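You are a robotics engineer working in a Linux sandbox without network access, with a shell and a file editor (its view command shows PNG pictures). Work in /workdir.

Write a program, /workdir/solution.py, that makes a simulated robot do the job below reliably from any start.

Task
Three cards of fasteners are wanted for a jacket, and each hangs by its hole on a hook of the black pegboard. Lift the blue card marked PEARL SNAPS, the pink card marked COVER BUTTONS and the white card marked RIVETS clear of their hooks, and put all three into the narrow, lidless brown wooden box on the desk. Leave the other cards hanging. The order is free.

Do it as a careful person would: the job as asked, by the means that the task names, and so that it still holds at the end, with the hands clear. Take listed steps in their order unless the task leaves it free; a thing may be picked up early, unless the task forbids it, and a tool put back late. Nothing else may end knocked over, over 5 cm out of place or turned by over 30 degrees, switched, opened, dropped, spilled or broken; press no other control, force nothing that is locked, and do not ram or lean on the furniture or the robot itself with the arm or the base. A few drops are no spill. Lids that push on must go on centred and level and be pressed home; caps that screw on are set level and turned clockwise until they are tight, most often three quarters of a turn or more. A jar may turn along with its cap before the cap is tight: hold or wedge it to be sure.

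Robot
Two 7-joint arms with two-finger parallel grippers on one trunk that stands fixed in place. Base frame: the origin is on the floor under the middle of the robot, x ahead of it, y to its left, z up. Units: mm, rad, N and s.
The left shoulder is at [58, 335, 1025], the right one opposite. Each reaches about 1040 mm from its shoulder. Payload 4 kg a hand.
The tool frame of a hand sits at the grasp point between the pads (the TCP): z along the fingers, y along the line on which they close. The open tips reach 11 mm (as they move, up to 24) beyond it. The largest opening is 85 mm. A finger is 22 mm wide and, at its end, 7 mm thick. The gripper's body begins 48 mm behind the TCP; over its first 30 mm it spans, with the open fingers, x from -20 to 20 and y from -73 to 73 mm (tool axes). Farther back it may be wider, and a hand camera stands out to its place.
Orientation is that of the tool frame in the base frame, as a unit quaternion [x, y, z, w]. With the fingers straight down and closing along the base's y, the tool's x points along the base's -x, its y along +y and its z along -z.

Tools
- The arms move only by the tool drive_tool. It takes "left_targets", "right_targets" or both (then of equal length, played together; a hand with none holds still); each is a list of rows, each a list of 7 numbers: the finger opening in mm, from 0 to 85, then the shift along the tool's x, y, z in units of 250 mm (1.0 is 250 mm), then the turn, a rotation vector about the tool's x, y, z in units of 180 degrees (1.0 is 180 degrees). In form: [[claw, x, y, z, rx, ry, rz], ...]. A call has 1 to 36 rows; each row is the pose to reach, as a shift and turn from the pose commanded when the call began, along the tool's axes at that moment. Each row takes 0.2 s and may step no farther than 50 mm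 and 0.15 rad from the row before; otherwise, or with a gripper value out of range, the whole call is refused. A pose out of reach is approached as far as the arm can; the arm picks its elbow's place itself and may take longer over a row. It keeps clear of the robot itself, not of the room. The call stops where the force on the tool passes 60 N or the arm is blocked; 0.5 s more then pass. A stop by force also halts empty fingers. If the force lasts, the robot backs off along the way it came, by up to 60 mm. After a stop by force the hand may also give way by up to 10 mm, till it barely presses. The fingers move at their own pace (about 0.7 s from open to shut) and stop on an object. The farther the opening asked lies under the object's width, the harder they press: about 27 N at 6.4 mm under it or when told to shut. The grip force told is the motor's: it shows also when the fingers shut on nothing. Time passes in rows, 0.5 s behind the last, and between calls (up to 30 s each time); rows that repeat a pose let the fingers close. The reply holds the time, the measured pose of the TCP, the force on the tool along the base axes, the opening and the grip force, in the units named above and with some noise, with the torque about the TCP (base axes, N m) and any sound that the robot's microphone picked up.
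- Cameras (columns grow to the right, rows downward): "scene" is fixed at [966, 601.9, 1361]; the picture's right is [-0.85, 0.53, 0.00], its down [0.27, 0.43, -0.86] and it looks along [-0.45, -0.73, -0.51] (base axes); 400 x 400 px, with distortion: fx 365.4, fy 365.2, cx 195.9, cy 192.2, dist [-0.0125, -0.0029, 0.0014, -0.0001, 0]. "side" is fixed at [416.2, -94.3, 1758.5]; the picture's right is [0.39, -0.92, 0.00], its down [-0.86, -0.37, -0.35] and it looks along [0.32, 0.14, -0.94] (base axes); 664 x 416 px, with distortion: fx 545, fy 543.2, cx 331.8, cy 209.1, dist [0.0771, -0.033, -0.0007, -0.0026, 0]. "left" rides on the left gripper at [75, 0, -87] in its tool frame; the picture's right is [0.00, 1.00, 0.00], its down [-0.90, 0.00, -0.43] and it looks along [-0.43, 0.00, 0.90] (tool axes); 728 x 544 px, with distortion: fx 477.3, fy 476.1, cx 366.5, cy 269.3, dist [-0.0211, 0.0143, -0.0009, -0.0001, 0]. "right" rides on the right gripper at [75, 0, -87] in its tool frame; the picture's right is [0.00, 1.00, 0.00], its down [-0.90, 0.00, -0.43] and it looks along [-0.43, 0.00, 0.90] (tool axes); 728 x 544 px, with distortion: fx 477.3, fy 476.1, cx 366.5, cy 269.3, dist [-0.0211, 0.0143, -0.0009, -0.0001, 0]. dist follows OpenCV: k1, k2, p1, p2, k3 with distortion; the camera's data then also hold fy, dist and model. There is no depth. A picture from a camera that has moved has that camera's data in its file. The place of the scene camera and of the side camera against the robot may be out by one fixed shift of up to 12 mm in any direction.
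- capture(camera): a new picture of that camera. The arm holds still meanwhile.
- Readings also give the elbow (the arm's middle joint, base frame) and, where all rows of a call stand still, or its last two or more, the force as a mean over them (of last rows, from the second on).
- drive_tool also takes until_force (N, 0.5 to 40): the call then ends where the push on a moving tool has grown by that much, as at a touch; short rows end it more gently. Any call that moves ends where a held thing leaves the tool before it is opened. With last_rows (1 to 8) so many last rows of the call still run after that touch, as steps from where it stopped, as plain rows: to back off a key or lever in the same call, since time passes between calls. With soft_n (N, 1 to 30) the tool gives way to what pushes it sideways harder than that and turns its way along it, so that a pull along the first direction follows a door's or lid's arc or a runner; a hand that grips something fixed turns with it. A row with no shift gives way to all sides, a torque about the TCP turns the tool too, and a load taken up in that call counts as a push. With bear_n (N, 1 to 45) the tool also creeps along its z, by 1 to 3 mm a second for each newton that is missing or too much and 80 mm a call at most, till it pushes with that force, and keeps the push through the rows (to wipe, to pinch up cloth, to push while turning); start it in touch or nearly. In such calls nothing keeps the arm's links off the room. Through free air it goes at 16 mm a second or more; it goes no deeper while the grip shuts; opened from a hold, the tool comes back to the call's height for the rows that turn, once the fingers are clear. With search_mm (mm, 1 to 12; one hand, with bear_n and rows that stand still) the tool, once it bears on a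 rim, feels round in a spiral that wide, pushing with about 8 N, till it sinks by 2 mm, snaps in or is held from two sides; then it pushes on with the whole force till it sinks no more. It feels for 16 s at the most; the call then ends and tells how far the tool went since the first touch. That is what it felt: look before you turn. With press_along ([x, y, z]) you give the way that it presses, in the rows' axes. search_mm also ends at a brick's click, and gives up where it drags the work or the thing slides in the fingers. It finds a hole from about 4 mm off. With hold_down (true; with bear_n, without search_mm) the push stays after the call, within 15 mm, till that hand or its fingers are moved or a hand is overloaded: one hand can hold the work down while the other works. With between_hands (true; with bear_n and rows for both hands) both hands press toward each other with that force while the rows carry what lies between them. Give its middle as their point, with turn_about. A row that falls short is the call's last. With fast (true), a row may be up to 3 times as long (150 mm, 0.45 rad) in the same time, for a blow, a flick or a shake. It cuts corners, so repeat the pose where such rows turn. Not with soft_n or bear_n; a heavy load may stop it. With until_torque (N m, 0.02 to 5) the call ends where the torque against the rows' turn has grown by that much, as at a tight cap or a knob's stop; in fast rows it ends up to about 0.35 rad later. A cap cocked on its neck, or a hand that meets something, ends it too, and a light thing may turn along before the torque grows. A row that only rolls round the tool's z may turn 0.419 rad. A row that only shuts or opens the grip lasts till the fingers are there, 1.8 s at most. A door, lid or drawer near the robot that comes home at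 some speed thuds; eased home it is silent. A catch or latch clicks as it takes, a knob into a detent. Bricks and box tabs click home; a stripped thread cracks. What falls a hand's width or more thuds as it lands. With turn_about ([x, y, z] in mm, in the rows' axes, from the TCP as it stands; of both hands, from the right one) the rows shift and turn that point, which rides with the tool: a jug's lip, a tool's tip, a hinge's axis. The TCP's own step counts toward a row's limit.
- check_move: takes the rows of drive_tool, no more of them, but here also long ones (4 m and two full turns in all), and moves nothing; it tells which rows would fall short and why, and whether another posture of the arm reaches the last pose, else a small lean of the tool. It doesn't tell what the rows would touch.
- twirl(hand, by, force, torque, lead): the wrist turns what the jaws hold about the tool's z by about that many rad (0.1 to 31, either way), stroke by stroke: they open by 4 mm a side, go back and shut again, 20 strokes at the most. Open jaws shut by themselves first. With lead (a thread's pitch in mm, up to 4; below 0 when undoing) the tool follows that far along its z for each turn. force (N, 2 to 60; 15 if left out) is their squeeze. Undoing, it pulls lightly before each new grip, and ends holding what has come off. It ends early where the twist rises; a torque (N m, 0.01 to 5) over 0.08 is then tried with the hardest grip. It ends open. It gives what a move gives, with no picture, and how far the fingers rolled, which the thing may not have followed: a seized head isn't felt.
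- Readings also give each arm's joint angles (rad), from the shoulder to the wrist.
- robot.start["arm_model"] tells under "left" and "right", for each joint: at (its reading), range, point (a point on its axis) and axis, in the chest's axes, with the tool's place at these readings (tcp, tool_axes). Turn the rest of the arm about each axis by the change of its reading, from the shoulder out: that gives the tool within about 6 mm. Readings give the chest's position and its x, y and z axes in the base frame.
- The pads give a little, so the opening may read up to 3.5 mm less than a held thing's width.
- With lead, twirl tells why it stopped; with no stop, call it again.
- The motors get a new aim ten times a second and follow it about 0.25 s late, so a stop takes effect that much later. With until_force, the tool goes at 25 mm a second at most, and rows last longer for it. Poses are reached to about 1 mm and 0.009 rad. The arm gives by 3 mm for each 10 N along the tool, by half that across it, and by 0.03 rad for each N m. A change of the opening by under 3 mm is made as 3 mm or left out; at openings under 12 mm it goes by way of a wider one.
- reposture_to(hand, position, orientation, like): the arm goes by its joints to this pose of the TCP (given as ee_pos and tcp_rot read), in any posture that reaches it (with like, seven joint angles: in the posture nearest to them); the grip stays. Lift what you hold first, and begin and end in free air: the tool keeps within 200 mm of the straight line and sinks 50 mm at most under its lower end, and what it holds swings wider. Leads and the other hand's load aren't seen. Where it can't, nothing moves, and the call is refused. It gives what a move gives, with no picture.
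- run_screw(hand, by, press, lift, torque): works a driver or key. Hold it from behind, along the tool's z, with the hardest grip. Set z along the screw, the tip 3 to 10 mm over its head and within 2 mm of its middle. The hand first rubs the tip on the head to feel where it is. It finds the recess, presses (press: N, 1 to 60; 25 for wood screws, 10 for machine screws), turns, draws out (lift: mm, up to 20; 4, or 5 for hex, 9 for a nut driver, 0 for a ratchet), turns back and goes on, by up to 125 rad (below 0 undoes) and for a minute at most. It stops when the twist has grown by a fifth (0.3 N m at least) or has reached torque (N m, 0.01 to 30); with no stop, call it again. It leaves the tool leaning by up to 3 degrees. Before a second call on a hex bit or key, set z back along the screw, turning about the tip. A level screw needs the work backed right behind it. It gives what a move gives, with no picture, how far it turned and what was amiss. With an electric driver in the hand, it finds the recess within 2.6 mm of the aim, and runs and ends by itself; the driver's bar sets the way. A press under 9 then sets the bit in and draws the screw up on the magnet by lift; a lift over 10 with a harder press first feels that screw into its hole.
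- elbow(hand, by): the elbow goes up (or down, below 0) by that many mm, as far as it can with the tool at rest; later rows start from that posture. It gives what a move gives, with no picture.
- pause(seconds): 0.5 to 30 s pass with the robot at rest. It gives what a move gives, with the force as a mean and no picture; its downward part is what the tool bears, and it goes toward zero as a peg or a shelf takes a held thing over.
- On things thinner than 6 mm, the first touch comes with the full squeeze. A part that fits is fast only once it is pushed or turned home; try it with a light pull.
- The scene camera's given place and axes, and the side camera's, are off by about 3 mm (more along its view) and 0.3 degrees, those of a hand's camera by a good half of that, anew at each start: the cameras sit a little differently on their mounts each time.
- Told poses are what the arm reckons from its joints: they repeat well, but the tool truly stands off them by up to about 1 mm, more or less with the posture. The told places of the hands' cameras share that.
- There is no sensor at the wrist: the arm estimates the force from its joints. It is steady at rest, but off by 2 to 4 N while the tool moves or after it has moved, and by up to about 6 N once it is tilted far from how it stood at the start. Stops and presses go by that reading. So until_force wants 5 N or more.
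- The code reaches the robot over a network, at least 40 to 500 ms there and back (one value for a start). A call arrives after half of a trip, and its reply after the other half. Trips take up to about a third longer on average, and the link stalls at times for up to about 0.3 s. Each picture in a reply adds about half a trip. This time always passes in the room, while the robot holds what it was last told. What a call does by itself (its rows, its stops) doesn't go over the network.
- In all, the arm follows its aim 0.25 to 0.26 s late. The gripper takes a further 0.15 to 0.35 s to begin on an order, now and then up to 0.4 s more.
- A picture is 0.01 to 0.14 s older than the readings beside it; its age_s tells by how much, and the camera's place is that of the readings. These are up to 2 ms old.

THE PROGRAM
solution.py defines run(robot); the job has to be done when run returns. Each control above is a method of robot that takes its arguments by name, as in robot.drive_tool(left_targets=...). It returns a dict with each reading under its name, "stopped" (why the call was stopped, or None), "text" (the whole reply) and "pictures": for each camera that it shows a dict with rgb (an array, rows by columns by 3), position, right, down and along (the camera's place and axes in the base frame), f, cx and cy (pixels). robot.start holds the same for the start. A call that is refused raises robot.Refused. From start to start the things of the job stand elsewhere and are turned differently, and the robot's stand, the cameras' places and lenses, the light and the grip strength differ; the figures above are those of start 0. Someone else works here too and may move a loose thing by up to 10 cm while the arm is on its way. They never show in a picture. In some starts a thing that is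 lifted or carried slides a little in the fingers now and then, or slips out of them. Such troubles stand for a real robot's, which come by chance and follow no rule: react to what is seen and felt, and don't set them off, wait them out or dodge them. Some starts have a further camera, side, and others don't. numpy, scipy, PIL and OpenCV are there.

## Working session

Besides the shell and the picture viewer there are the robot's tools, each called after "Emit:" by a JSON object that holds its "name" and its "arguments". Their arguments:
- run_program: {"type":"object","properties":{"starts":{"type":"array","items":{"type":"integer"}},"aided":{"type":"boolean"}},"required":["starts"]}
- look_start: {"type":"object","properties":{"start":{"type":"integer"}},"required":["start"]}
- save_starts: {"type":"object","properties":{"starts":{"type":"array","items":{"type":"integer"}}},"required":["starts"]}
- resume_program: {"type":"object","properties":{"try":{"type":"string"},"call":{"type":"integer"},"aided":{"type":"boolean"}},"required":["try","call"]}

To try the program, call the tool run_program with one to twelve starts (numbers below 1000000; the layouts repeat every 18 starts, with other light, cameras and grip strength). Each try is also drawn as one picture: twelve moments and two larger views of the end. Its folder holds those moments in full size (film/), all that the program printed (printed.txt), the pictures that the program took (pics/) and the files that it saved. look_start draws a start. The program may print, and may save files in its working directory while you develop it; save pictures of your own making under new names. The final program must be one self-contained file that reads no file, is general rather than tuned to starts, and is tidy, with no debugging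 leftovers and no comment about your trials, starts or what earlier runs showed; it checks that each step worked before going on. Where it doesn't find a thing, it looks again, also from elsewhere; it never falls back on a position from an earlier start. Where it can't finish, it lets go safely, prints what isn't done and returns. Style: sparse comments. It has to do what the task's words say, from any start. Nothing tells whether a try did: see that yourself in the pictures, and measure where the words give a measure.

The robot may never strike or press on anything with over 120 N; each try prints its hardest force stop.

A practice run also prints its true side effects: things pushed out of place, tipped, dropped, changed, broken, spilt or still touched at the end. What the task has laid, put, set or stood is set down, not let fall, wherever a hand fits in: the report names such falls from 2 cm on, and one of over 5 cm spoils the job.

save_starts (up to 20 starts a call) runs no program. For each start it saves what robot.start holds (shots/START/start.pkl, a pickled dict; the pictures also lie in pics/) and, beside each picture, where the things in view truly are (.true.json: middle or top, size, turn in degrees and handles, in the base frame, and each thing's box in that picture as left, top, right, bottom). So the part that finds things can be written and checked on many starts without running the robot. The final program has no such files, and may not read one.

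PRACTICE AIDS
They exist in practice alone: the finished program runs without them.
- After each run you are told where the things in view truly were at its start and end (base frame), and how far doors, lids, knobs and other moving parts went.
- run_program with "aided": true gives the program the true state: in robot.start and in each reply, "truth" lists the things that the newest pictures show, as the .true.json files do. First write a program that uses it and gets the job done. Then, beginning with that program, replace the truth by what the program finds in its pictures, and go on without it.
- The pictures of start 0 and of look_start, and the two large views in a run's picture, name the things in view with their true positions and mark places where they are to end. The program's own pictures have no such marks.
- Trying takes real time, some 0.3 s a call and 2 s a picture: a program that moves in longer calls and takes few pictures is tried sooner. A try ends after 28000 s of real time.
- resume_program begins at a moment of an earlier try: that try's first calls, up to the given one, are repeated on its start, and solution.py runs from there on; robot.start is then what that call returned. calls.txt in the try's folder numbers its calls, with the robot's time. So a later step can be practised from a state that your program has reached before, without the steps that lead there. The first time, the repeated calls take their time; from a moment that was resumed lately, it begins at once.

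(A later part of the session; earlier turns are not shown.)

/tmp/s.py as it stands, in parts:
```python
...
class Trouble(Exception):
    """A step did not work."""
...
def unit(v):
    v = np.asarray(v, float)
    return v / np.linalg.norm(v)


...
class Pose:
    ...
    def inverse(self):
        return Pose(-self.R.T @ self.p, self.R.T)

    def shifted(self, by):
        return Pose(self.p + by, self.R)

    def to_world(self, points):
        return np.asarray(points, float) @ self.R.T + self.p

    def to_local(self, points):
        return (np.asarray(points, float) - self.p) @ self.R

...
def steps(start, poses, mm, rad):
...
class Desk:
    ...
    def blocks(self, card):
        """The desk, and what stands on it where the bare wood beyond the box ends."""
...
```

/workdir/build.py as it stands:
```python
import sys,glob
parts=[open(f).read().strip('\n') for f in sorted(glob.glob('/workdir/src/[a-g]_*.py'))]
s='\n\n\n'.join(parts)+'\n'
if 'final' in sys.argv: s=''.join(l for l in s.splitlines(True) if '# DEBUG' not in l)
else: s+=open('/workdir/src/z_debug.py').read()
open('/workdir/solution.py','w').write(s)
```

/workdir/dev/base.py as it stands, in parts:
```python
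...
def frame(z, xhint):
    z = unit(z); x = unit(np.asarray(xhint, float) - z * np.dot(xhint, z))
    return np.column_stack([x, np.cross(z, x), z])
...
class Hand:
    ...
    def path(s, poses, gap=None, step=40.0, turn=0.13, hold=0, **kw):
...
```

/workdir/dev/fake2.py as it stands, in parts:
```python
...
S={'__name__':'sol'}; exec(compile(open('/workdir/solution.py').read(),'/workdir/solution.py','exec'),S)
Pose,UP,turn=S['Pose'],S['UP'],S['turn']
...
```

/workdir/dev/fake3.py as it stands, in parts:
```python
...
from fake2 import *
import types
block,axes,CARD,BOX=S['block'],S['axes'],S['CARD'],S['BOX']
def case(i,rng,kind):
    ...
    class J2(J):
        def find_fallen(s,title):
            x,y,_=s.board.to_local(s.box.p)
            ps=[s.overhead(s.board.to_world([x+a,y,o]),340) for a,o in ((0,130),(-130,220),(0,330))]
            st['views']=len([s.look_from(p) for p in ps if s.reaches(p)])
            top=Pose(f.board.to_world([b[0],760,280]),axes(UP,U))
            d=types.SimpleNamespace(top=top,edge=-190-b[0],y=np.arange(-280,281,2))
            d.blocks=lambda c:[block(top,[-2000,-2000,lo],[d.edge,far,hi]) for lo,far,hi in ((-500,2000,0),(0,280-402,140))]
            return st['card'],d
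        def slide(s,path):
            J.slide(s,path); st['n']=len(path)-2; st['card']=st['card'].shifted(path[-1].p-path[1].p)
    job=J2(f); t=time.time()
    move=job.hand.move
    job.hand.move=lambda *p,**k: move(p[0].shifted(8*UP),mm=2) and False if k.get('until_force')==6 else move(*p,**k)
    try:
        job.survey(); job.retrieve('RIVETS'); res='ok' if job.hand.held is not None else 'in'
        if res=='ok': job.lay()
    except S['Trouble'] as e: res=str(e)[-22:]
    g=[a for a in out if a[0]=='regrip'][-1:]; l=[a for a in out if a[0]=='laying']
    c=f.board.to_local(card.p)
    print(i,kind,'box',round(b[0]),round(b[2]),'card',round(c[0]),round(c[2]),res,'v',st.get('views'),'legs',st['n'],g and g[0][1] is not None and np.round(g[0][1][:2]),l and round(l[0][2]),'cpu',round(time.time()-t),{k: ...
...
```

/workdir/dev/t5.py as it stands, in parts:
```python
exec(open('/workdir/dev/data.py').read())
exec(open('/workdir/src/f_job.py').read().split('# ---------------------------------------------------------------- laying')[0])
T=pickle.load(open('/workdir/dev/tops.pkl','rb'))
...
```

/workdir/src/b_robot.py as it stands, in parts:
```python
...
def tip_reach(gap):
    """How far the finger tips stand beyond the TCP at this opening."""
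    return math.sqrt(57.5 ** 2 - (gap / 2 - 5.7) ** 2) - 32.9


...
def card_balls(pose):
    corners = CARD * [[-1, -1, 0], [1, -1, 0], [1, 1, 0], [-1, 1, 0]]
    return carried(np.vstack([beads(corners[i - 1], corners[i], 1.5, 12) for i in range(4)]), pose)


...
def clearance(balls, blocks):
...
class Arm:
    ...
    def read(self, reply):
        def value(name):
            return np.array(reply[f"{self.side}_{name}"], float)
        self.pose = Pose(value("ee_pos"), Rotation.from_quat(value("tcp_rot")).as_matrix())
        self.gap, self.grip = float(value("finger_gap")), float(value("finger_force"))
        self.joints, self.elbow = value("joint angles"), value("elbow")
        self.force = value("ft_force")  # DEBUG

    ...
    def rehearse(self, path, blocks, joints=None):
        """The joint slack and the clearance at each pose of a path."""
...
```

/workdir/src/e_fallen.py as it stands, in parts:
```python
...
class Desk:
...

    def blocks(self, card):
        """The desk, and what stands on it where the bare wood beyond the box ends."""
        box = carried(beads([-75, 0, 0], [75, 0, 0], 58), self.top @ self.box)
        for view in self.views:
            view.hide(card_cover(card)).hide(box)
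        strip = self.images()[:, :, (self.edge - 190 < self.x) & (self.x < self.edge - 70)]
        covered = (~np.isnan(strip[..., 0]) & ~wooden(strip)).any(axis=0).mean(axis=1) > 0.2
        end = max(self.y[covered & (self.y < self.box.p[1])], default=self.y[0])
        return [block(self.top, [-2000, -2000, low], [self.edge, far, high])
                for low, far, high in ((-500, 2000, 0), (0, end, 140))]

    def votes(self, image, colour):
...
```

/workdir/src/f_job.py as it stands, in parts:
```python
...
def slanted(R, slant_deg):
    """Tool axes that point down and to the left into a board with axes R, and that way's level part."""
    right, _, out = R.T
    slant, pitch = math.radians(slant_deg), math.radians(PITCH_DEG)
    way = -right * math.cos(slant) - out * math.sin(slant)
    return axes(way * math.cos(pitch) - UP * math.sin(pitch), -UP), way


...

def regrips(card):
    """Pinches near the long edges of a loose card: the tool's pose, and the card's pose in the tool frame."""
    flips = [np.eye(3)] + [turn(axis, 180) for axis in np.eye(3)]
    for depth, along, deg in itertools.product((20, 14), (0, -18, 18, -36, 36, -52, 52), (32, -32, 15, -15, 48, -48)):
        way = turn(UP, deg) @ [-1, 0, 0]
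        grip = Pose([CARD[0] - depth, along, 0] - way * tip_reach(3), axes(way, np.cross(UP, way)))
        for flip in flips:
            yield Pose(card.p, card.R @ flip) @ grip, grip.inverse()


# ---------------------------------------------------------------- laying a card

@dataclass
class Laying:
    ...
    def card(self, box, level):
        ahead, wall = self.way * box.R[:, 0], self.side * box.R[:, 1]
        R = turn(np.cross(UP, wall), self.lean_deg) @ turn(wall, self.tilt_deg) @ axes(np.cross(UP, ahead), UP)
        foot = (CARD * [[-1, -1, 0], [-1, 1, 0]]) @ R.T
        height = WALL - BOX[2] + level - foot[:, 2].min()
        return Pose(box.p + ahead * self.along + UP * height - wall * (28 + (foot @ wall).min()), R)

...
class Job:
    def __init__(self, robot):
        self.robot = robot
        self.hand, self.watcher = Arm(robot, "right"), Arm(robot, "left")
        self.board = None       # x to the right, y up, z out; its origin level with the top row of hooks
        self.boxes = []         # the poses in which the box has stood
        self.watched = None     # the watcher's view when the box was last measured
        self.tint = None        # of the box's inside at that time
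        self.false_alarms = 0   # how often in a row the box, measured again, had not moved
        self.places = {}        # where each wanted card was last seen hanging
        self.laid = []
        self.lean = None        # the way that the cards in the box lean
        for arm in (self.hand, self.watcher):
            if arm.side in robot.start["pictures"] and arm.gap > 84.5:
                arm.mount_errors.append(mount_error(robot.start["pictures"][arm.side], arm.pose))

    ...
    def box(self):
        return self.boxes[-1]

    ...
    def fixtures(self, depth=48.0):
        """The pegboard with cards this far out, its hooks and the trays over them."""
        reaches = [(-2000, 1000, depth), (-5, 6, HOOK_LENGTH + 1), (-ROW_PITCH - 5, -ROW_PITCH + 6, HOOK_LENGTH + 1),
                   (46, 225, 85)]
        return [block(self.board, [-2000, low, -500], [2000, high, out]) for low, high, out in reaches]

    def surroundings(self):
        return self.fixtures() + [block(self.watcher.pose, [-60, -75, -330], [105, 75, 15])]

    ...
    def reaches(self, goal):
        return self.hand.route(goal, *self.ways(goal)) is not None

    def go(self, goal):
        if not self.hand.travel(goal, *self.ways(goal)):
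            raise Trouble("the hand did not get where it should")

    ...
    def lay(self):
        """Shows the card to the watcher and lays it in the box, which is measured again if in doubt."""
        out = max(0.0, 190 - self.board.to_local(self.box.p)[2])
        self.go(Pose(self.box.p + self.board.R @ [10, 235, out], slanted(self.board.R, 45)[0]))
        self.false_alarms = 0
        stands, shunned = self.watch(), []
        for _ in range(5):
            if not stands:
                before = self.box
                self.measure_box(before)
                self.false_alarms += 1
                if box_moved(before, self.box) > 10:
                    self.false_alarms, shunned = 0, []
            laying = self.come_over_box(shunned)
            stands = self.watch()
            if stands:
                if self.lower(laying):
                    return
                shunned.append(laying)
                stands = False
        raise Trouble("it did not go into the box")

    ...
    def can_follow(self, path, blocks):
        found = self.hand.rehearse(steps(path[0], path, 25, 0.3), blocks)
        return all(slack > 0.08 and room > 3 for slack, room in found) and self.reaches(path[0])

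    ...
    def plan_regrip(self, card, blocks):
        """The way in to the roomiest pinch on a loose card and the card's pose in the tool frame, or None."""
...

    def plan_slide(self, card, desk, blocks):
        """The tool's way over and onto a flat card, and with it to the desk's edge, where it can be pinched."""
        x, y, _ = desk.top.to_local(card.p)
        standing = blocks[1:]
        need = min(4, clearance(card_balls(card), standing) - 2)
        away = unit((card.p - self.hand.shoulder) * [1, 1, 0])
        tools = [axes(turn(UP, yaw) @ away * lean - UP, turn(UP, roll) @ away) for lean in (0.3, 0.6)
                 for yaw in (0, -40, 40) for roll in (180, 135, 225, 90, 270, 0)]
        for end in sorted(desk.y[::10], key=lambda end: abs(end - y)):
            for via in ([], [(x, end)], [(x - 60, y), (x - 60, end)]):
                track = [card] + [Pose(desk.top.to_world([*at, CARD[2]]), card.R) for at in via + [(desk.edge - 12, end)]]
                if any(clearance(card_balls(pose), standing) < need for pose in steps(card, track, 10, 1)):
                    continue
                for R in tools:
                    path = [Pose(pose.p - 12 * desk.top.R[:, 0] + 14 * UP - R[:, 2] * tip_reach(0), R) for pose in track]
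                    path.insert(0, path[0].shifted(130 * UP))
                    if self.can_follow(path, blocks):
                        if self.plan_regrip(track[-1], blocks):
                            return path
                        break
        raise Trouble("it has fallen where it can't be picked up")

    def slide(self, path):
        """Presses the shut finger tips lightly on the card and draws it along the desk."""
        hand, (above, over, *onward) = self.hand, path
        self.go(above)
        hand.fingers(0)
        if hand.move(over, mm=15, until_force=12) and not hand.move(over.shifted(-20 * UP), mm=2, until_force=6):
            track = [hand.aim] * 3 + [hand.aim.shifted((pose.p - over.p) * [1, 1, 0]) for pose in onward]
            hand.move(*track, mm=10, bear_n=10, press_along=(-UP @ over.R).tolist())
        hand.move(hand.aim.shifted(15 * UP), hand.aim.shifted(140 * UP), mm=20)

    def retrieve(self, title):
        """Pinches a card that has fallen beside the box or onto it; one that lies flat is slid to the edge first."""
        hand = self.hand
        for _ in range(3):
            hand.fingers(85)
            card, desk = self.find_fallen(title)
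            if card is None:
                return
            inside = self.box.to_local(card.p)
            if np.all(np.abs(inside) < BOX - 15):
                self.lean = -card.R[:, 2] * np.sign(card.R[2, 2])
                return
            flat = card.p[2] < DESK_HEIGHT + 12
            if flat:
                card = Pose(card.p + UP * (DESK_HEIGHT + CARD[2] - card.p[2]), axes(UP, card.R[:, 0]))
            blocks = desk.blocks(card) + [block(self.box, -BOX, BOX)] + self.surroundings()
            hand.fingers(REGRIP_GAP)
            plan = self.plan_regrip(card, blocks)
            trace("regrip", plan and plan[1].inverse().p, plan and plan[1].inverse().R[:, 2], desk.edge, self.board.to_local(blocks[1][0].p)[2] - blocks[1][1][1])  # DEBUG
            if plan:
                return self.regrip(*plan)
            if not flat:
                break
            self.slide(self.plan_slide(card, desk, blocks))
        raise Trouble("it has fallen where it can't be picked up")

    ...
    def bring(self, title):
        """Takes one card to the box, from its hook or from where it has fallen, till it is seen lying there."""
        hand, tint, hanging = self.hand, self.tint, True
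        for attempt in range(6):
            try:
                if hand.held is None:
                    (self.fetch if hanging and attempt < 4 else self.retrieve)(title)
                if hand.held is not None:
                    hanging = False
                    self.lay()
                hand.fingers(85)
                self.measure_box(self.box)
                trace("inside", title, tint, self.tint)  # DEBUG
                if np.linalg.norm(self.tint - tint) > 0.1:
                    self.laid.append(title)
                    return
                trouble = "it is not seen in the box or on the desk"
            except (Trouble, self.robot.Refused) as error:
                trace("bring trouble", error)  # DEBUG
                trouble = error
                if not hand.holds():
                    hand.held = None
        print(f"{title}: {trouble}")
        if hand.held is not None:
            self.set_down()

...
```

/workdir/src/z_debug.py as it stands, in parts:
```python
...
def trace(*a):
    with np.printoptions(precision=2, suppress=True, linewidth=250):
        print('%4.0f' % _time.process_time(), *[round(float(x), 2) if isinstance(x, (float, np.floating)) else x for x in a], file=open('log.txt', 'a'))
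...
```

```bash
cd /workdir && python3 - <<'EOF'
def sub(f,a,b):
    s=open(f).read(); assert s.count(a)==1,(f,a,s.count(a)); open(f,'w').write(s.replace(a,b))
J='/workdir/src/f_job.py'
sub(J,"yield Pose(card.p, card.R @ flip) @ grip","yield Pose(card.p + 3 * UP, card.R @ flip) @ grip")
sub('/workdir/dev/fake3.py',"        def slide(s,path):","""        def plan_regrip(s,card,blocks):
            r=J.plan_regrip(s,card,blocks)
            if r is None and kind!='flat':
                balls=S['hand_balls'](20); why=collections.Counter()
                for tool,held in S['regrips'](card):
                    rs=[S['clearance'](S['carried'](balls,tool),[b]) for b in blocks]
                    if min(rs)<3: why['blk%d'%np.argmin(rs)]+=1; continue
                    back=tool.shifted(-45*tool.R[:,2]); path=[back.shifted(UP*max(20,960-back.p[2])),back,tool]
                    sl,ro=np.min(list(s.hand.rehearse(S['steps'](path[0],path,25,.3),blocks)),axis=0)
                    why['slack' if sl<=.08 else 'room' if ro<=3 else 'reach' if not s.reaches(path[0]) else 'lay']+=1
                print('   ',dict(why))
            return r
        def slide(s,path):""")
sub('/workdir/dev/fake3.py',"import types","import types,collections")
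EOF
python3 build.py; cd dev && (python3 fake3.py rim 1 9 > /tmp/a.txt 2>&1 & python3 fake3.py stand 1 9 > /tmp/b.txt 2>&1; wait); cat /tmp/a.txt /tmp/b.txt | cut -c1-110
```

```text
    {'blk2': 60, 'blk3': 102, 'blk1': 153, 'slack': 21}
8 rim box -264 276 card -299 337  it can't be picked up v 3 legs 0 False [] cpu 2 {'sew': 130, 'mach': 91, 'sl
    {'blk3': 140, 'blk1': 168, 'blk2': 26, 'room': 2}
9 rim box -271 284 card -287 260  it can't be picked up v 3 legs 0 False [] cpu 2 {'sew': 126, 'mach': 104, 's
    {'blk3': 114, 'blk2': 104, 'blk1': 94, 'slack': 24}
4 rim box -314 187 card -339 184  it can't be picked up v 3 legs 0 False [] cpu 2 {'sew': 120, 'mach': 91, 'sl
    {'blk3': 156, 'blk2': 84, 'blk1': 96}
7 rim box -288 144 card -298 141  it can't be picked up v 3 legs 0 False [] cpu 2 {'sew': 129, 'mach': 88, 'sl
    {'blk2': 72, 'blk1': 96, 'blk3': 168}
2 rim box -282 151 card -276 132  it can't be picked up v 3 legs 0 False [] cpu 2 {'sew': 124, 'mach': 104, 's
    {'blk3': 120, 'blk2': 108, 'blk1': 94, 'slack': 14}
5 rim box -264 217 card -291 180  it can't be picked up v 3 legs 0 False [] cpu 2 {'sew': 135, 'mach': 60, 'sl
    {'blk3': 161, 'blk1': 80, 'blk2': 91, 'slack': 4}
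1 rim box -267 166 card -289 156  it can't be picked up v 3 legs 0 False [] cpu 2 {'sew': 130, 'mach': 91, 'sl
    {'blk1': 136, 'blk2': 84, 'blk3': 112, 'room': 4}
5 rim box -264 217 card -249 248  it can't be picked up v 3 legs 0 False [] cpu 2 {'sew': 135, 'mach': 60, 'sl
    {'blk1': 183, 'blk2': 139, 'blk3': 12, 'slack': 2}
13 rim box -311 281 card -349 341  it can't be picked up v 3 legs 0 False [] cpu 2 {'sew': 119, 'mach': 99, 's
    {'blk1': 100, 'blk0': 91, 'blk3': 140, 'blk2': 5}
8 stand box -264 276 card -242 249  it can't be picked up v 3 legs 0 False [] cpu 2 {'sew': 130, 'mach': 91, '
    {'blk3': 140, 'blk1': 68, 'blk0': 96, 'blk2': 25, 'slack': 7}
4 stand box -314 187 card -340 207  it can't be picked up v 3 legs 0 False [] cpu 2 {'sew': 120, 'mach': 91, '
    {'blk3': 168, 'blk1': 79, 'blk0': 55, 'blk2': 31, 'slack': 3}
11 stand box -270 204 card -287 182  it can't be picked up v 3 legs 0 False [] cpu 2 {'sew': 129, 'mach': 91, 
14 stand box -269 237 card -265 259 ot get where it should v 3 legs 0 [34. 70.] [] cpu 2 {'sew': 126, 'mach': 
17 stand box -286 151 card -289 121 in v 3 legs 0 [] [] cpu 1 {'sew': 129, 'mach': 88, 'slack': 0.25}
    {'blk3': 140, 'blk1': 117, 'blk0': 79}
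0 stand box -326 271 card -340 273  it can't be picked up v 3 legs 0 False [] cpu 2 {'sew': 118, 'mach': 91, '
13 stand box -311 281 card -301 292 in v 3 legs 0 [] [] cpu 1 {'sew': 119, 'mach': 99, 'slack': 0.27}
    {'blk3': 124, 'blk2': 26, 'blk1': 72, 'blk0': 108, 'slack': 6}
13 stand box -311 281 card -304 245  it can't be picked up v 3 legs 0 False [] cpu 2 {'sew': 119, 'mach': 99, 
8 stand box -264 276 card -260 316 in v 3 legs 0 [] [] cpu 1 {'sew': 130, 'mach': 91, 'slack': 0.25}
```

```bash
cd /workdir && python3 - <<'EOF'
J='/workdir/src/f_job.py'
s=open(J).read()
i=s.index('def regrips(card):'); j=s.index('# ---------------------------------------------------------------- laying a card\n\n@dataclass')
s=s[:i]+'''def regrips(card):
    """Pinches on a loose card, the handiest first: the tool's pose, and the card's pose in the tool frame."""
    flips = [np.eye(3)] + [turn(axis, 180) for axis in np.eye(3)]
    for deg, depth, along, side in itertools.product((32, 15, 48, 64, 80), (20, 14), (0, 25, 45, 52, -25, -45), (1, -1)):
        way = turn(UP, side * deg) @ [-1, 0, 0]
        tip = np.array([CARD[0] - depth, side * along, 0])
        if np.any(np.abs(tip - 35 * way) > CARD):
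            grip = Pose(tip - way * tip_reach(3), axes(way, np.cross(UP, way)))
            yield from ((Pose(card.p + 3 * UP, card.R @ flip) @ grip, grip.inverse()) for flip in flips)


'''+s[j:]
i=s.index('    def plan_slide('); j=s.index('    def slide(self')
s=s[:i]+'''    def plan_slide(self, card, desk, blocks):
        """The tool's way over and onto a flat card, and with it to a place at the desk's edge that allows a pinch."""
        x, y, z = desk.top.to_local(card.p)
        away = unit((card.p - self.hand.shoulder) * [1, 1, 0])
        tools = [axes(turn(UP, yaw) @ away * lean - UP, turn(UP, roll) @ away) for lean in (0.3, 0.6)
                 for yaw in (0, -40, 40) for roll in (180, 135, 225, 90, 270, 0)]

        def room(track):
            return min(4, *(clearance(card_balls(pose), blocks[1:]) for pose in steps(card, track, 10, 1)[1:]))

        tracks = []
        for end in sorted(desk.y[::10], key=lambda end: abs(end - y)):
            ways = [via + [(desk.edge - 12, end)] for via in ([], [(x, end)], [(x - 60, y), (x - 60, end)])]
            tracks.append(max(([Pose(desk.top.to_world([*at, z]), card.R) for at in [(x, y), *way]] for way in ways), key=room))
        for track in sorted(tracks, key=room, reverse=True):
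            if room(track) < -20 or not self.plan_regrip(track[-1], blocks):
                continue
            for R in tools:
                path = [Pose(pose.p - 12 * desk.top.R[:, 0] + 14 * UP - R[:, 2] * tip_reach(0), R) for pose in track]
                path.insert(0, path[0].shifted(130 * UP))
                if self.can_follow(path, blocks):
                    trace("slide", room(track), [self.board.to_local(pose.p)[::2] for pose in track])  # DEBUG
                    return path
        raise Trouble("it has fallen where it can't be slid to the desk's edge")

'''+s[j:]
open(J,'w').write(s)
EOF
python3 build.py; cd dev && (python3 fake3.py flat 1 16 > /tmp/a.txt 2>&1 & (python3 fake3.py rim 1 9; python3 fake3.py stand 1 9) > /tmp/b.txt 2>&1; wait); cat /tmp/a.txt /tmp/b.txt | cut -c1-125 | sed "s/ v 3//; s/it can't be picked up/NO/; s/'//g"
```

```text
8 flat box -264 276 card -219 100 ok legs 0 [41. 51.] 32 cpu 3 {sew: 112, mach: 91, slack: 0.09}
9 flat box -271 284 card -260 124 ok legs 1 [ 38. -65.] 54 cpu 6 {sew: -7, mach: 88, slack: 0.15}
5 flat box -264 217 card -206 87 ok legs 1 [40. 70.] 62 cpu 17 {sew: 52, mach: 60, slack: 0.09}
1 flat box -267 166 card -384 269 lid to the desks edge legs 0 False [] cpu 43 {sew: 130, mach: 91, slack: 0.23}
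10 flat box -269 91 card -302 275 ok legs 1 [38. 58.] 80 cpu 5 {sew: 27, mach: 87, slack: 0.22}
9 flat box -271 284 card -268 100 lid to the desks edge legs 0 False [] cpu 54 {sew: 126, mach: 104, slack: 0.27}
17 flat box -286 151 card -252 333 ok legs 1 [ 28. -67.] 122 cpu 6 {sew: 10, mach: 46, slack: 0.24}
4 flat box -314 187 card -259 314 ok legs 1 [ 38. -32.] 37 cpu 6 {sew: 18, mach: 72, slack: 0.1}
11 flat box -270 204 card -347 51 lid to the desks edge legs 0 False [] cpu 3 {sew: 129, mach: 91, slack: 0.26}
2 flat box -282 151 card -206 274 ok legs 0 [ 38. -32.] 49 cpu 5 {sew: 88, mach: 104, slack: 0.16}
6 flat box -250 192 card -375 233 lid to the desks edge legs 0 False [] cpu 28 {sew: 135, mach: 91, slack: 0.26}
1 flat box -267 166 card -221 334 ok legs 0 [38. 58.] 52 cpu 3 {sew: 86, mach: 91, slack: 0.1}
3 flat box -274 243 card -345 65 lid to the desks edge legs 0 False [] cpu 3 {sew: 125, mach: 104, slack: 0.24}
11 flat box -270 204 card -219 355 ok legs 0 [ 38. -58.] 52 cpu 3 {sew: 18, mach: 91, slack: 0.26}
17 flat box -286 151 card -238 271 ok legs 1 [ 41. -19.] 34 cpu 6 {sew: 63, mach: 88, slack: 0.12}
9 flat box -271 284 card -218 113 ok legs 0 [ 34. -70.] 69 cpu 3 {sew: 9, mach: 104, slack: 0.25}
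    {blk2: 87, blk3: 94, blk1: 172, slack: 31}
8 rim box -264 276 card -299 337  NO legs 0 False [] cpu 2 {sew: 130, mach: 91, slack: 0.25}
    {blk3: 136, blk1: 152, blk2: 78, room: 2, slack: 14, reach: 2}
9 rim box -271 284 card -287 260  NO legs 0 False [] cpu 3 {sew: 126, mach: 104, slack: 0.27}
    {blk3: 138, blk2: 110, blk1: 102, slack: 34}
4 rim box -314 187 card -339 184  NO legs 0 False [] cpu 2 {sew: 120, mach: 91, slack: 0.24}
    {blk3: 168, blk2: 128, blk1: 82, room: 2, lay: 4}
7 rim box -288 144 card -298 141  NO legs 0 False [] cpu 4 {sew: 129, mach: 88, slack: 0.23}
    {blk2: 116, blk1: 80, blk3: 188}
2 rim box -282 151 card -276 132  NO legs 0 False [] cpu 2 {sew: 124, mach: 104, slack: 0.16}
    {blk3: 143, blk2: 131, blk1: 94, slack: 16}
5 rim box -264 217 card -291 180  NO legs 0 False [] cpu 2 {sew: 135, mach: 60, slack: 0.2}
    {blk3: 170, blk1: 92, blk2: 98, slack: 24}
1 rim box -267 166 card -289 156  NO legs 0 False [] cpu 2 {sew: 130, mach: 91, slack: 0.23}
    {blk1: 136, blk2: 122, blk3: 120, room: 6}
5 rim box -264 217 card -249 248  NO legs 0 False [] cpu 2 {sew: 135, mach: 60, slack: 0.2}
    {blk1: 202, blk2: 129, slack: 1, blk3: 52}
13 rim box -311 281 card -349 341  NO legs 0 False [] cpu 2 {sew: 119, mach: 99, slack: 0.27}
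8 stand box -264 276 card -242 249 ok legs 0 [ 28. -67.] 92 cpu 3 {sew: -67, mach: 51, slack: 0.2}
    {blk3: 144, blk1: 54, blk0: 131, slack: 29, blk2: 26}
4 stand box -314 187 card -340 207  NO legs 0 False [] cpu 2 {sew: 120, mach: 91, slack: 0.24}
    {blk3: 170, blk1: 64, blk0: 86, blk2: 28, slack: 29, blk4: 6, blk5: 1}
11 stand box -270 204 card -287 182  NO legs 0 False [] cpu 2 {sew: 129, mach: 91, slack: 0.26}
14 stand box -269 237 card -265 259 ot get where it should legs 0 [34. 63.] [] cpu 2 {sew: 126, mach: 104, slack: 0
17 stand box -286 151 card -289 121 in legs 0 [] [] cpu 1 {sew: 129, mach: 88, slack: 0.25}
    {blk3: 120, blk1: 113, blk0: 120, slack: 20, blk2: 11}
0 stand box -326 271 card -340 273  NO legs 0 False [] cpu 2 {sew: 118, mach: 91, slack: 0.16}
13 stand box -311 281 card -301 292 in legs 0 [] [] cpu 1 {sew: 119, mach: 99, slack: 0.27}
    {blk3: 128, blk2: 26, blk1: 57, blk0: 146, slack: 27}
13 stand box -311 281 card -304 245  NO legs 0 False [] cpu 2 {sew: 119, mach: 99, slack: 0.27}
8 stand box -264 276 card -260 316 in legs 0 [] [] cpu 1 {sew: 130, mach: 91, slack: 0.25}
```

```bash
cd /workdir && python3 - <<'EOF'
def sub(f,a,b):
    s=open(f).read(); assert s.count(a)==1,(f,a,s.count(a)); open(f,'w').write(s.replace(a,b))
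J='/workdir/src/f_job.py'
sub(J,"        self.lean = None        # the way that the cards in the box lean\n","        self.lean = None        # the way that the cards in the box lean\n        self.standing = []      # what stands on the desk, as measured for a fallen card\n")
sub(J,"return self.fixtures() + [block(self.watcher.pose, [-60, -75, -330], [105, 75, 15])]","return self.fixtures() + self.standing + [block(self.watcher.pose, [-60, -75, -330], [105, 75, 15])]")
sub(J,"""        self.go(Pose(self.box.p + self.board.R @ [10, 235, out], slanted(self.board.R, 45)[0]))
""","""        shown = Pose(self.box.p + self.board.R @ [10, 235, out], slanted(self.board.R, 45)[0])
        if self.reaches(shown):
            self.go(shown)
""")
sub(J,"""            blocks = desk.blocks(card) + [block(self.box, -BOX, BOX)] + self.surroundings()
""","""            self.standing = [desk.standing(card)]
            blocks = [desk.slab(), block(self.box, -BOX, BOX)] + self.surroundings()
""")
sub(J,"self.board.to_local(blocks[1][0].p)[2] - blocks[1][1][1])","self.board.to_local(self.standing[0][0].p)[2] - self.standing[0][1][1])")
sub(J,"""        hand, tint, hanging = self.hand, self.tint, True
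""","""        hand, tint, hanging, self.standing = self.hand, self.tint, True, []
""")
F='/workdir/src/e_fallen.py'
sub(F,'''    def blocks(self, card):
        """The desk, and what stands on it where the bare wood beyond the box ends."""
''','''    def slab(self):
        return block(self.top, [-2000, -2000, -500], [self.edge, 2000, 0])

    def standing(self, card):
        """A block for what stands on the desk where the bare wood beyond the box ends."""
''')
sub(F,'''        return [block(self.top, [-2000, -2000, low], [self.edge, far, high])
                for low, far, high in ((-500, 2000, 0), (0, end, 140))]
''','''        return block(self.top, [-2000, -2000, 0], [self.edge - 40, end, 140])
''')
K='/workdir/dev/fake3.py'
sub(K,"            d.blocks=lambda c:[block(top,[-2000,-2000,lo],[d.edge,far,hi]) for lo,far,hi in ((-500,2000,0),(0,280-402,140))]\n","            d.slab=lambda:block(top,[-2000,-2000,-500],[d.edge,2000,0]); d.standing=lambda c:block(top,[-2000,-2000,0],[d.edge-40,280-402,140])\n")
sub(K,"            if r is None and kind!='flat':","            if kind=='flat': st.setdefault('why',[]).append((round(f.board.to_local(card.p)[2]),r is not None))\n            if 0:")
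sub(K,"    g=[a for a","    if res!='ok' and 'why' in st: print('    ',' '.join(f'{a}{\"+-\"[not b]}' for a,b in st['why']))\n    g=[a for a")
EOF
python3 build.py; cd dev && (python3 fake3.py flat 1 13 > /tmp/a.txt 2>&1 & (python3 fake3.py stand 1 4;python3 fake3.py flat 2 12) > /tmp/b.txt 2>&1; wait); cat /tmp/a.txt /tmp/b.txt | cut -c1-135 | sed "s/ v 3//; s/it can't be picked up/NO/; s/lid to the desk's edge/NO/; s/'//g"
```

```text
8 flat box -264 276 card -219 100 ok legs 0 [41. 51.] 32 cpu 3 {sew: 112, mach: 91, slack: 0.09}
9 flat box -271 284 card -260 124 ok legs 1 [ 38. -65.] 56 cpu 6 {sew: 29, mach: 104, slack: 0.27}
5 flat box -264 217 card -206 87 ok legs 1 [40. 70.] 62 cpu 16 {sew: 52, mach: 60, slack: 0.09}
     269- 260- 280- 240- 300- 220- 320+ 200- 340+ 180- 360+ 160- 380+ 140- 400+ 120- 420+ 440+ 460+ 480+ 500+ 520+ 540+ 560+ 100-
1 flat box -267 166 card -384 269 NO legs 0 False [] cpu 44 {sew: 130, mach: 91, slack: 0.23}
10 flat box -269 91 card -302 275 ok legs 1 [38. 58.] 80 cpu 6 {sew: 27, mach: 87, slack: 0.22}
     100- 560+ 540+ 520+ 500+ 480+ 460+ 440+ 420+ 400+ 380+ 360- 340- 320- 300- 280- 260- 240- 220- 200- 180- 160- 140- 120- 100-
9 flat box -271 284 card -268 100 NO legs 0 False [] cpu 80 {sew: 126, mach: 104, slack: 0.27}
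17 flat box -286 151 card -252 333 ok legs 1 [ 28. -67.] 127 cpu 9 {sew: 14, mach: 51, slack: 0.22}
4 flat box -314 187 card -259 314 ok legs 1 [ 38. -32.] 37 cpu 12 {sew: 18, mach: 72, slack: 0.1}
     51-
11 flat box -270 204 card -347 51 NO legs 0 False [] cpu 8 {sew: 129, mach: 91, slack: 0.26}
2 flat box -282 151 card -206 274 ok legs 0 [ 38. -32.] 49 cpu 8 {sew: 88, mach: 104, slack: 0.16}
     233- 240+ 220+ 260+ 200+ 280+ 180+ 300+ 160+ 320+ 140+ 340+ 120+ 360+ 380+ 400+ 420+ 440+ 460+ 480+ 500+ 520+ 540+ 560+ 100+
6 flat box -250 192 card -375 233 NO legs 0 False [] cpu 44 {sew: 135, mach: 91, slack: 0.26}
1 flat box -267 166 card -221 334 ok legs 0 [38. 58.] 52 cpu 7 {sew: 86, mach: 91, slack: 0.1}
     65-
3 flat box -274 243 card -345 65 NO legs 0 False [] cpu 4 {sew: 125, mach: 104, slack: 0.24}
8 stand box -264 276 card -242 249 ok legs 0 [ 38. -65.] 74 cpu 3 {sew: 21, mach: 91, slack: 0.12}
4 stand box -314 187 card -340 207  NO legs 0 False [] cpu 1 {sew: 120, mach: 91, slack: 0.24}
11 stand box -270 204 card -287 182  NO legs 0 False [] cpu 1 {sew: 129, mach: 91, slack: 0.26}
14 stand box -269 237 card -265 259 ok legs 0 [34. 63.] 90 cpu 3 {sew: 28, mach: 76, slack: 0.24}
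15 flat box -298 180 card -280 321 ok legs 1 [ 34. -63.] 60 cpu 6 {sew: 17, mach: 91, slack: 0.23}
     87-
4 flat box -314 187 card -409 87 NO legs 0 False [] cpu 3 {sew: 120, mach: 91, slack: 0.24}
     110- 120- 140- 160- 180- 200- 220- 240- 260- 280- 300- 320- 340- 360- 380- 400- 420- 440+ 460+ 480+ 500+ 520+ 540+ 560+ 100-
8 flat box -264 276 card -307 110 NO legs 0 False [] cpu 72 {sew: 130, mach: 91, slack: 0.25}
15 flat box -298 180 card -219 65 ok legs 0 [ 38. -58.] 53 cpu 3 {sew: 68, mach: 91, slack: 0.18}
     80-
11 flat box -270 204 card -347 80 NO legs 0 False [] cpu 3 {sew: 129, mach: 91, slack: 0.26}
     269- 260+ 260+
10 flat box -269 91 card -296 269 nt reach into the box legs 1 [22. 76.] [] cpu 8 {sew: 32, mach: 87, slack: 0.22}
     276- 280+ 260+ 300+ 240+ 320+ 220+ 340+ 200+ 180- 160- 140- 120- 360+ 380+ 400+ 420+ 440+ 460+ 480+ 500+ 520+ 540+ 560+ 100-
5 flat box -264 217 card -389 276 NO legs 0 False [] cpu 15 {sew: 135, mach: 60, slack: 0.2}
     266- 260+ 280+ 240+ 300+ 220+ 320+ 200+ 340+ 180+ 360+ 160+ 380+ 140+ 400+ 120+ 420+ 440+ 460+ 480+ 500+ 520+ 540+ 560+ 100+
16 flat box -283 190 card -354 266 NO legs 0 False [] cpu 91 {sew: 128, mach: 91, slack: 0.27}
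17 flat box -286 151 card -355 308 ok legs 1 [28. 67.] 113 cpu 8 {sew: 34, mach: 46, slack: 0.2}
4 flat box -314 187 card -227 281 ok legs 1 [ 38. -12.] 40 cpu 9 {sew: 55, mach: 74, slack: 0.13}
     96- 120- 160- 100- 180- 140- 200- 220- 240- 260- 280- 300- 320- 340- 360- 380- 400- 420- 440+ 460+ 480+ 500+ 520+ 540+ 560+
0 flat box -326 271 card -304 96 NO legs 0 False [] cpu 154 {sew: 118, mach: 91, slack: 0.16}
     331- 320+ 300+ 280+ 260+ 240+ 220+ 200+ 180+ 160+ 140+ 120+ 340+ 360+ 380+ 400+ 420+ 440+ 460+ 480+ 500+ 520+ 540+ 560+ 100+
5 flat box -264 217 card -341 331 NO legs 0 False [] cpu 17 {sew: 135, mach: 60, slack: 0.2}
```

```bash
cd /workdir && ls -la . src dev | head -120 && wc -l src/*.py
```

```text
.:
total 104
drwxr-xr-x  8 agent agent  4096 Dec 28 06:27 .
drwxr-xr-x 22 root  root   4096 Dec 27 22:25 ..
-rw-r--r--  1 agent agent   310 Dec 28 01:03 build.py
drwxr-xr-x  4 agent agent  4096 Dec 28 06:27 dev
drwxr-xr-x  2 agent agent  4096 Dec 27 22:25 pics
drwxr-xr-x 83 agent agent  4096 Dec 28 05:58 runs
drwxr-xr-x 71 agent agent  4096 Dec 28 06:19 shots
-rw-r--r--  1 agent agent 68462 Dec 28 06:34 solution.py
drwxr-xr-x  2 agent agent  4096 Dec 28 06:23 src
drwxr-xr-x  3 agent agent  4096 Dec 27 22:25 start0
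-rw-r--r--  1 agent agent     0 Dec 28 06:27 truth.jsonl

dev:
total 9832
drwxr-xr-x 4 agent agent    4096 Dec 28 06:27 .
drwxr-xr-x 8 agent agent    4096 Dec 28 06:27 ..
-rw-r--r-- 1 agent agent    2826 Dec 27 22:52 base.py
-rw-r--r-- 1 agent agent    1129 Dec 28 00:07 boxes.py
-rw-r--r-- 1 agent agent    1704 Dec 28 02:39 data.py
-rw-r--r-- 1 agent agent     560 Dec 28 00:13 dbg.py
-rw-r--r-- 1 agent agent    1475 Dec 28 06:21 drops.py
-rw-r--r-- 1 agent agent     881 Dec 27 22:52 e1.py
-rw-r--r-- 1 agent agent    1167 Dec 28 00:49 e10.py
-rw-r--r-- 1 agent agent    1939 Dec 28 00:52 e11.py
-rw-r--r-- 1 agent agent     948 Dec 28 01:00 e12.py
-rw-r--r-- 1 agent agent    1276 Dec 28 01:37 e13.py
-rw-r--r-- 1 agent agent     634 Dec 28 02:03 e14.py
-rw-r--r-- 1 agent agent    1121 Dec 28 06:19 e15.py
-rw-r--r-- 1 agent agent    1070 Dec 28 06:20 e16.py
-rw-r--r-- 1 agent agent    1138 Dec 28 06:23 e17.py
-rw-r--r-- 1 agent agent     899 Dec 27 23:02 e2.py
-rw-r--r-- 1 agent agent     524 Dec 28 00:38 e3.py
-rw-r--r-- 1 agent agent    1558 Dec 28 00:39 e4.py
-rw-r--r-- 1 agent agent     803 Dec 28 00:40 e5.py
-rw-r--r-- 1 agent agent     936 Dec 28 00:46 e6.py
-rw-r--r-- 1 agent agent     949 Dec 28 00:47 e7.py
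-rw-r--r-- 1 agent agent     939 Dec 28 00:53 e8.py
-rw-r--r-- 1 agent agent     696 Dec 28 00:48 e9.py
-rw-r--r-- 1 agent agent    2057 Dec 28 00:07 fake.py
-rw-r--r-- 1 agent agent    4354 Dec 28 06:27 fake2.py
-rw-r--r-- 1 agent agent    3655 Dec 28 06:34 fake3.py
-rw-r--r-- 1 agent agent   59837 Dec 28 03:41 g.pkl
-rw-r--r-- 1 agent agent    1668 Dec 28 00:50 g1.py
-rw-r--r-- 1 agent agent    1140 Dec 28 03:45 hack1.py
-rw-r--r-- 1 agent agent    1199 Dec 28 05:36 hack2.py
-rw-r--r-- 1 agent agent     565 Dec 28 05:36 hack2b.py
-rw-r--r-- 1 agent agent    1940 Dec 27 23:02 kin.py
-rwxr-xr-x 1 agent agent     122 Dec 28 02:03 lg.sh
-rw-r--r-- 1 agent agent    1228 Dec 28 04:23 lint.py
-rw-r--r-- 1 agent agent    4270 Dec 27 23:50 m1.py
-rw-r--r-- 1 agent agent    4124 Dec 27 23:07 model.py
-rw-r--r-- 1 agent agent     712 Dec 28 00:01 mont.py
-rw-r--r-- 1 agent agent    1213 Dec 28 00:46 off.pkl
-rw-r--r-- 1 agent agent     559 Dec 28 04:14 rnd.py
-rw-r--r-- 1 agent agent 2484974 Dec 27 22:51 scenesA.png
-rw-r--r-- 1 agent agent 2510141 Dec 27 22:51 scenesB.png
-rw-r--r-- 1 agent agent   52519 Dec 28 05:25 solution_021.py
drwxr-xr-x 2 agent agent    4096 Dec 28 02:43 src_014
drwxr-xr-x 2 agent agent    4096 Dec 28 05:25 src_021
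-rw-r--r-- 1 agent agent    1336 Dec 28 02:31 sum.py
-rw-r--r-- 1 agent agent     605 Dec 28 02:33 t1.py
-rw-r--r-- 1 agent agent     909 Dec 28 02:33 t2.py
-rw-r--r-- 1 agent agent    2359 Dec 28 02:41 t3.py
-rw-r--r-- 1 agent agent    1299 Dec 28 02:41 t4.py
-rw-r--r-- 1 agent agent    1545 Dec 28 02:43 t5.py
-rw-r--r-- 1 agent agent    2303 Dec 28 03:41 t6.py
-rw-r--r-- 1 agent agent     599 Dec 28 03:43 t7.py
-rw-r--r-- 1 agent agent     457 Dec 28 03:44 t8.py
-rw-r--r-- 1 agent agent    1449 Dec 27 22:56 tools.py
-rw-r--r-- 1 agent agent    2927 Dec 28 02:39 tops.pkl
-rw-r--r-- 1 agent agent    1431 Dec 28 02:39 tops.py
-rw-r--r-- 1 agent agent       0 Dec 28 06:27 truth.jsonl
-rw-r--r-- 1 agent agent 2546208 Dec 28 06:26 v.png
-rw-r--r-- 1 agent agent 2174529 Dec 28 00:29 v1.png
-rw-r--r-- 1 agent agent    1244 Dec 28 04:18 why.py

src:
total 100
drwxr-xr-x 2 agent agent  4096 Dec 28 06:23 .
drwxr-xr-x 8 agent agent  4096 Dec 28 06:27 ..
-rw-r--r-- 1 agent agent  2881 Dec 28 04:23 a_head.py
-rw-r--r-- 1 agent agent 11142 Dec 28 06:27 b_robot.py
-rw-r--r-- 1 agent agent  5983 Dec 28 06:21 c_see.py
-rw-r--r-- 1 agent agent  7276 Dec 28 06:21 d_find.py
-rw-r--r-- 1 agent agent  5357 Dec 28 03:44 e_box.py
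-rw-r--r-- 1 agent agent  5289 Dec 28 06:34 e_fallen.py
-rw-r--r-- 1 agent agent 28534 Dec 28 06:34 f_job.py
-rw-r--r-- 1 agent agent  3154 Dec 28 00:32 t_look.py
-rw-r--r-- 1 agent agent  6433 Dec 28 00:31 t_mech.py
-rw-r--r-- 1 agent agent  1996 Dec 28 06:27 z_debug.py
  101 src/a_head.py
  234 src/b_robot.py
  117 src/c_see.py
  155 src/d_find.py
  109 src/e_box.py
   87 src/e_fallen.py
  574 src/f_job.py
   49 src/t_look.py
  102 src/t_mech.py
   37 src/z_debug.py
 1565 total
```

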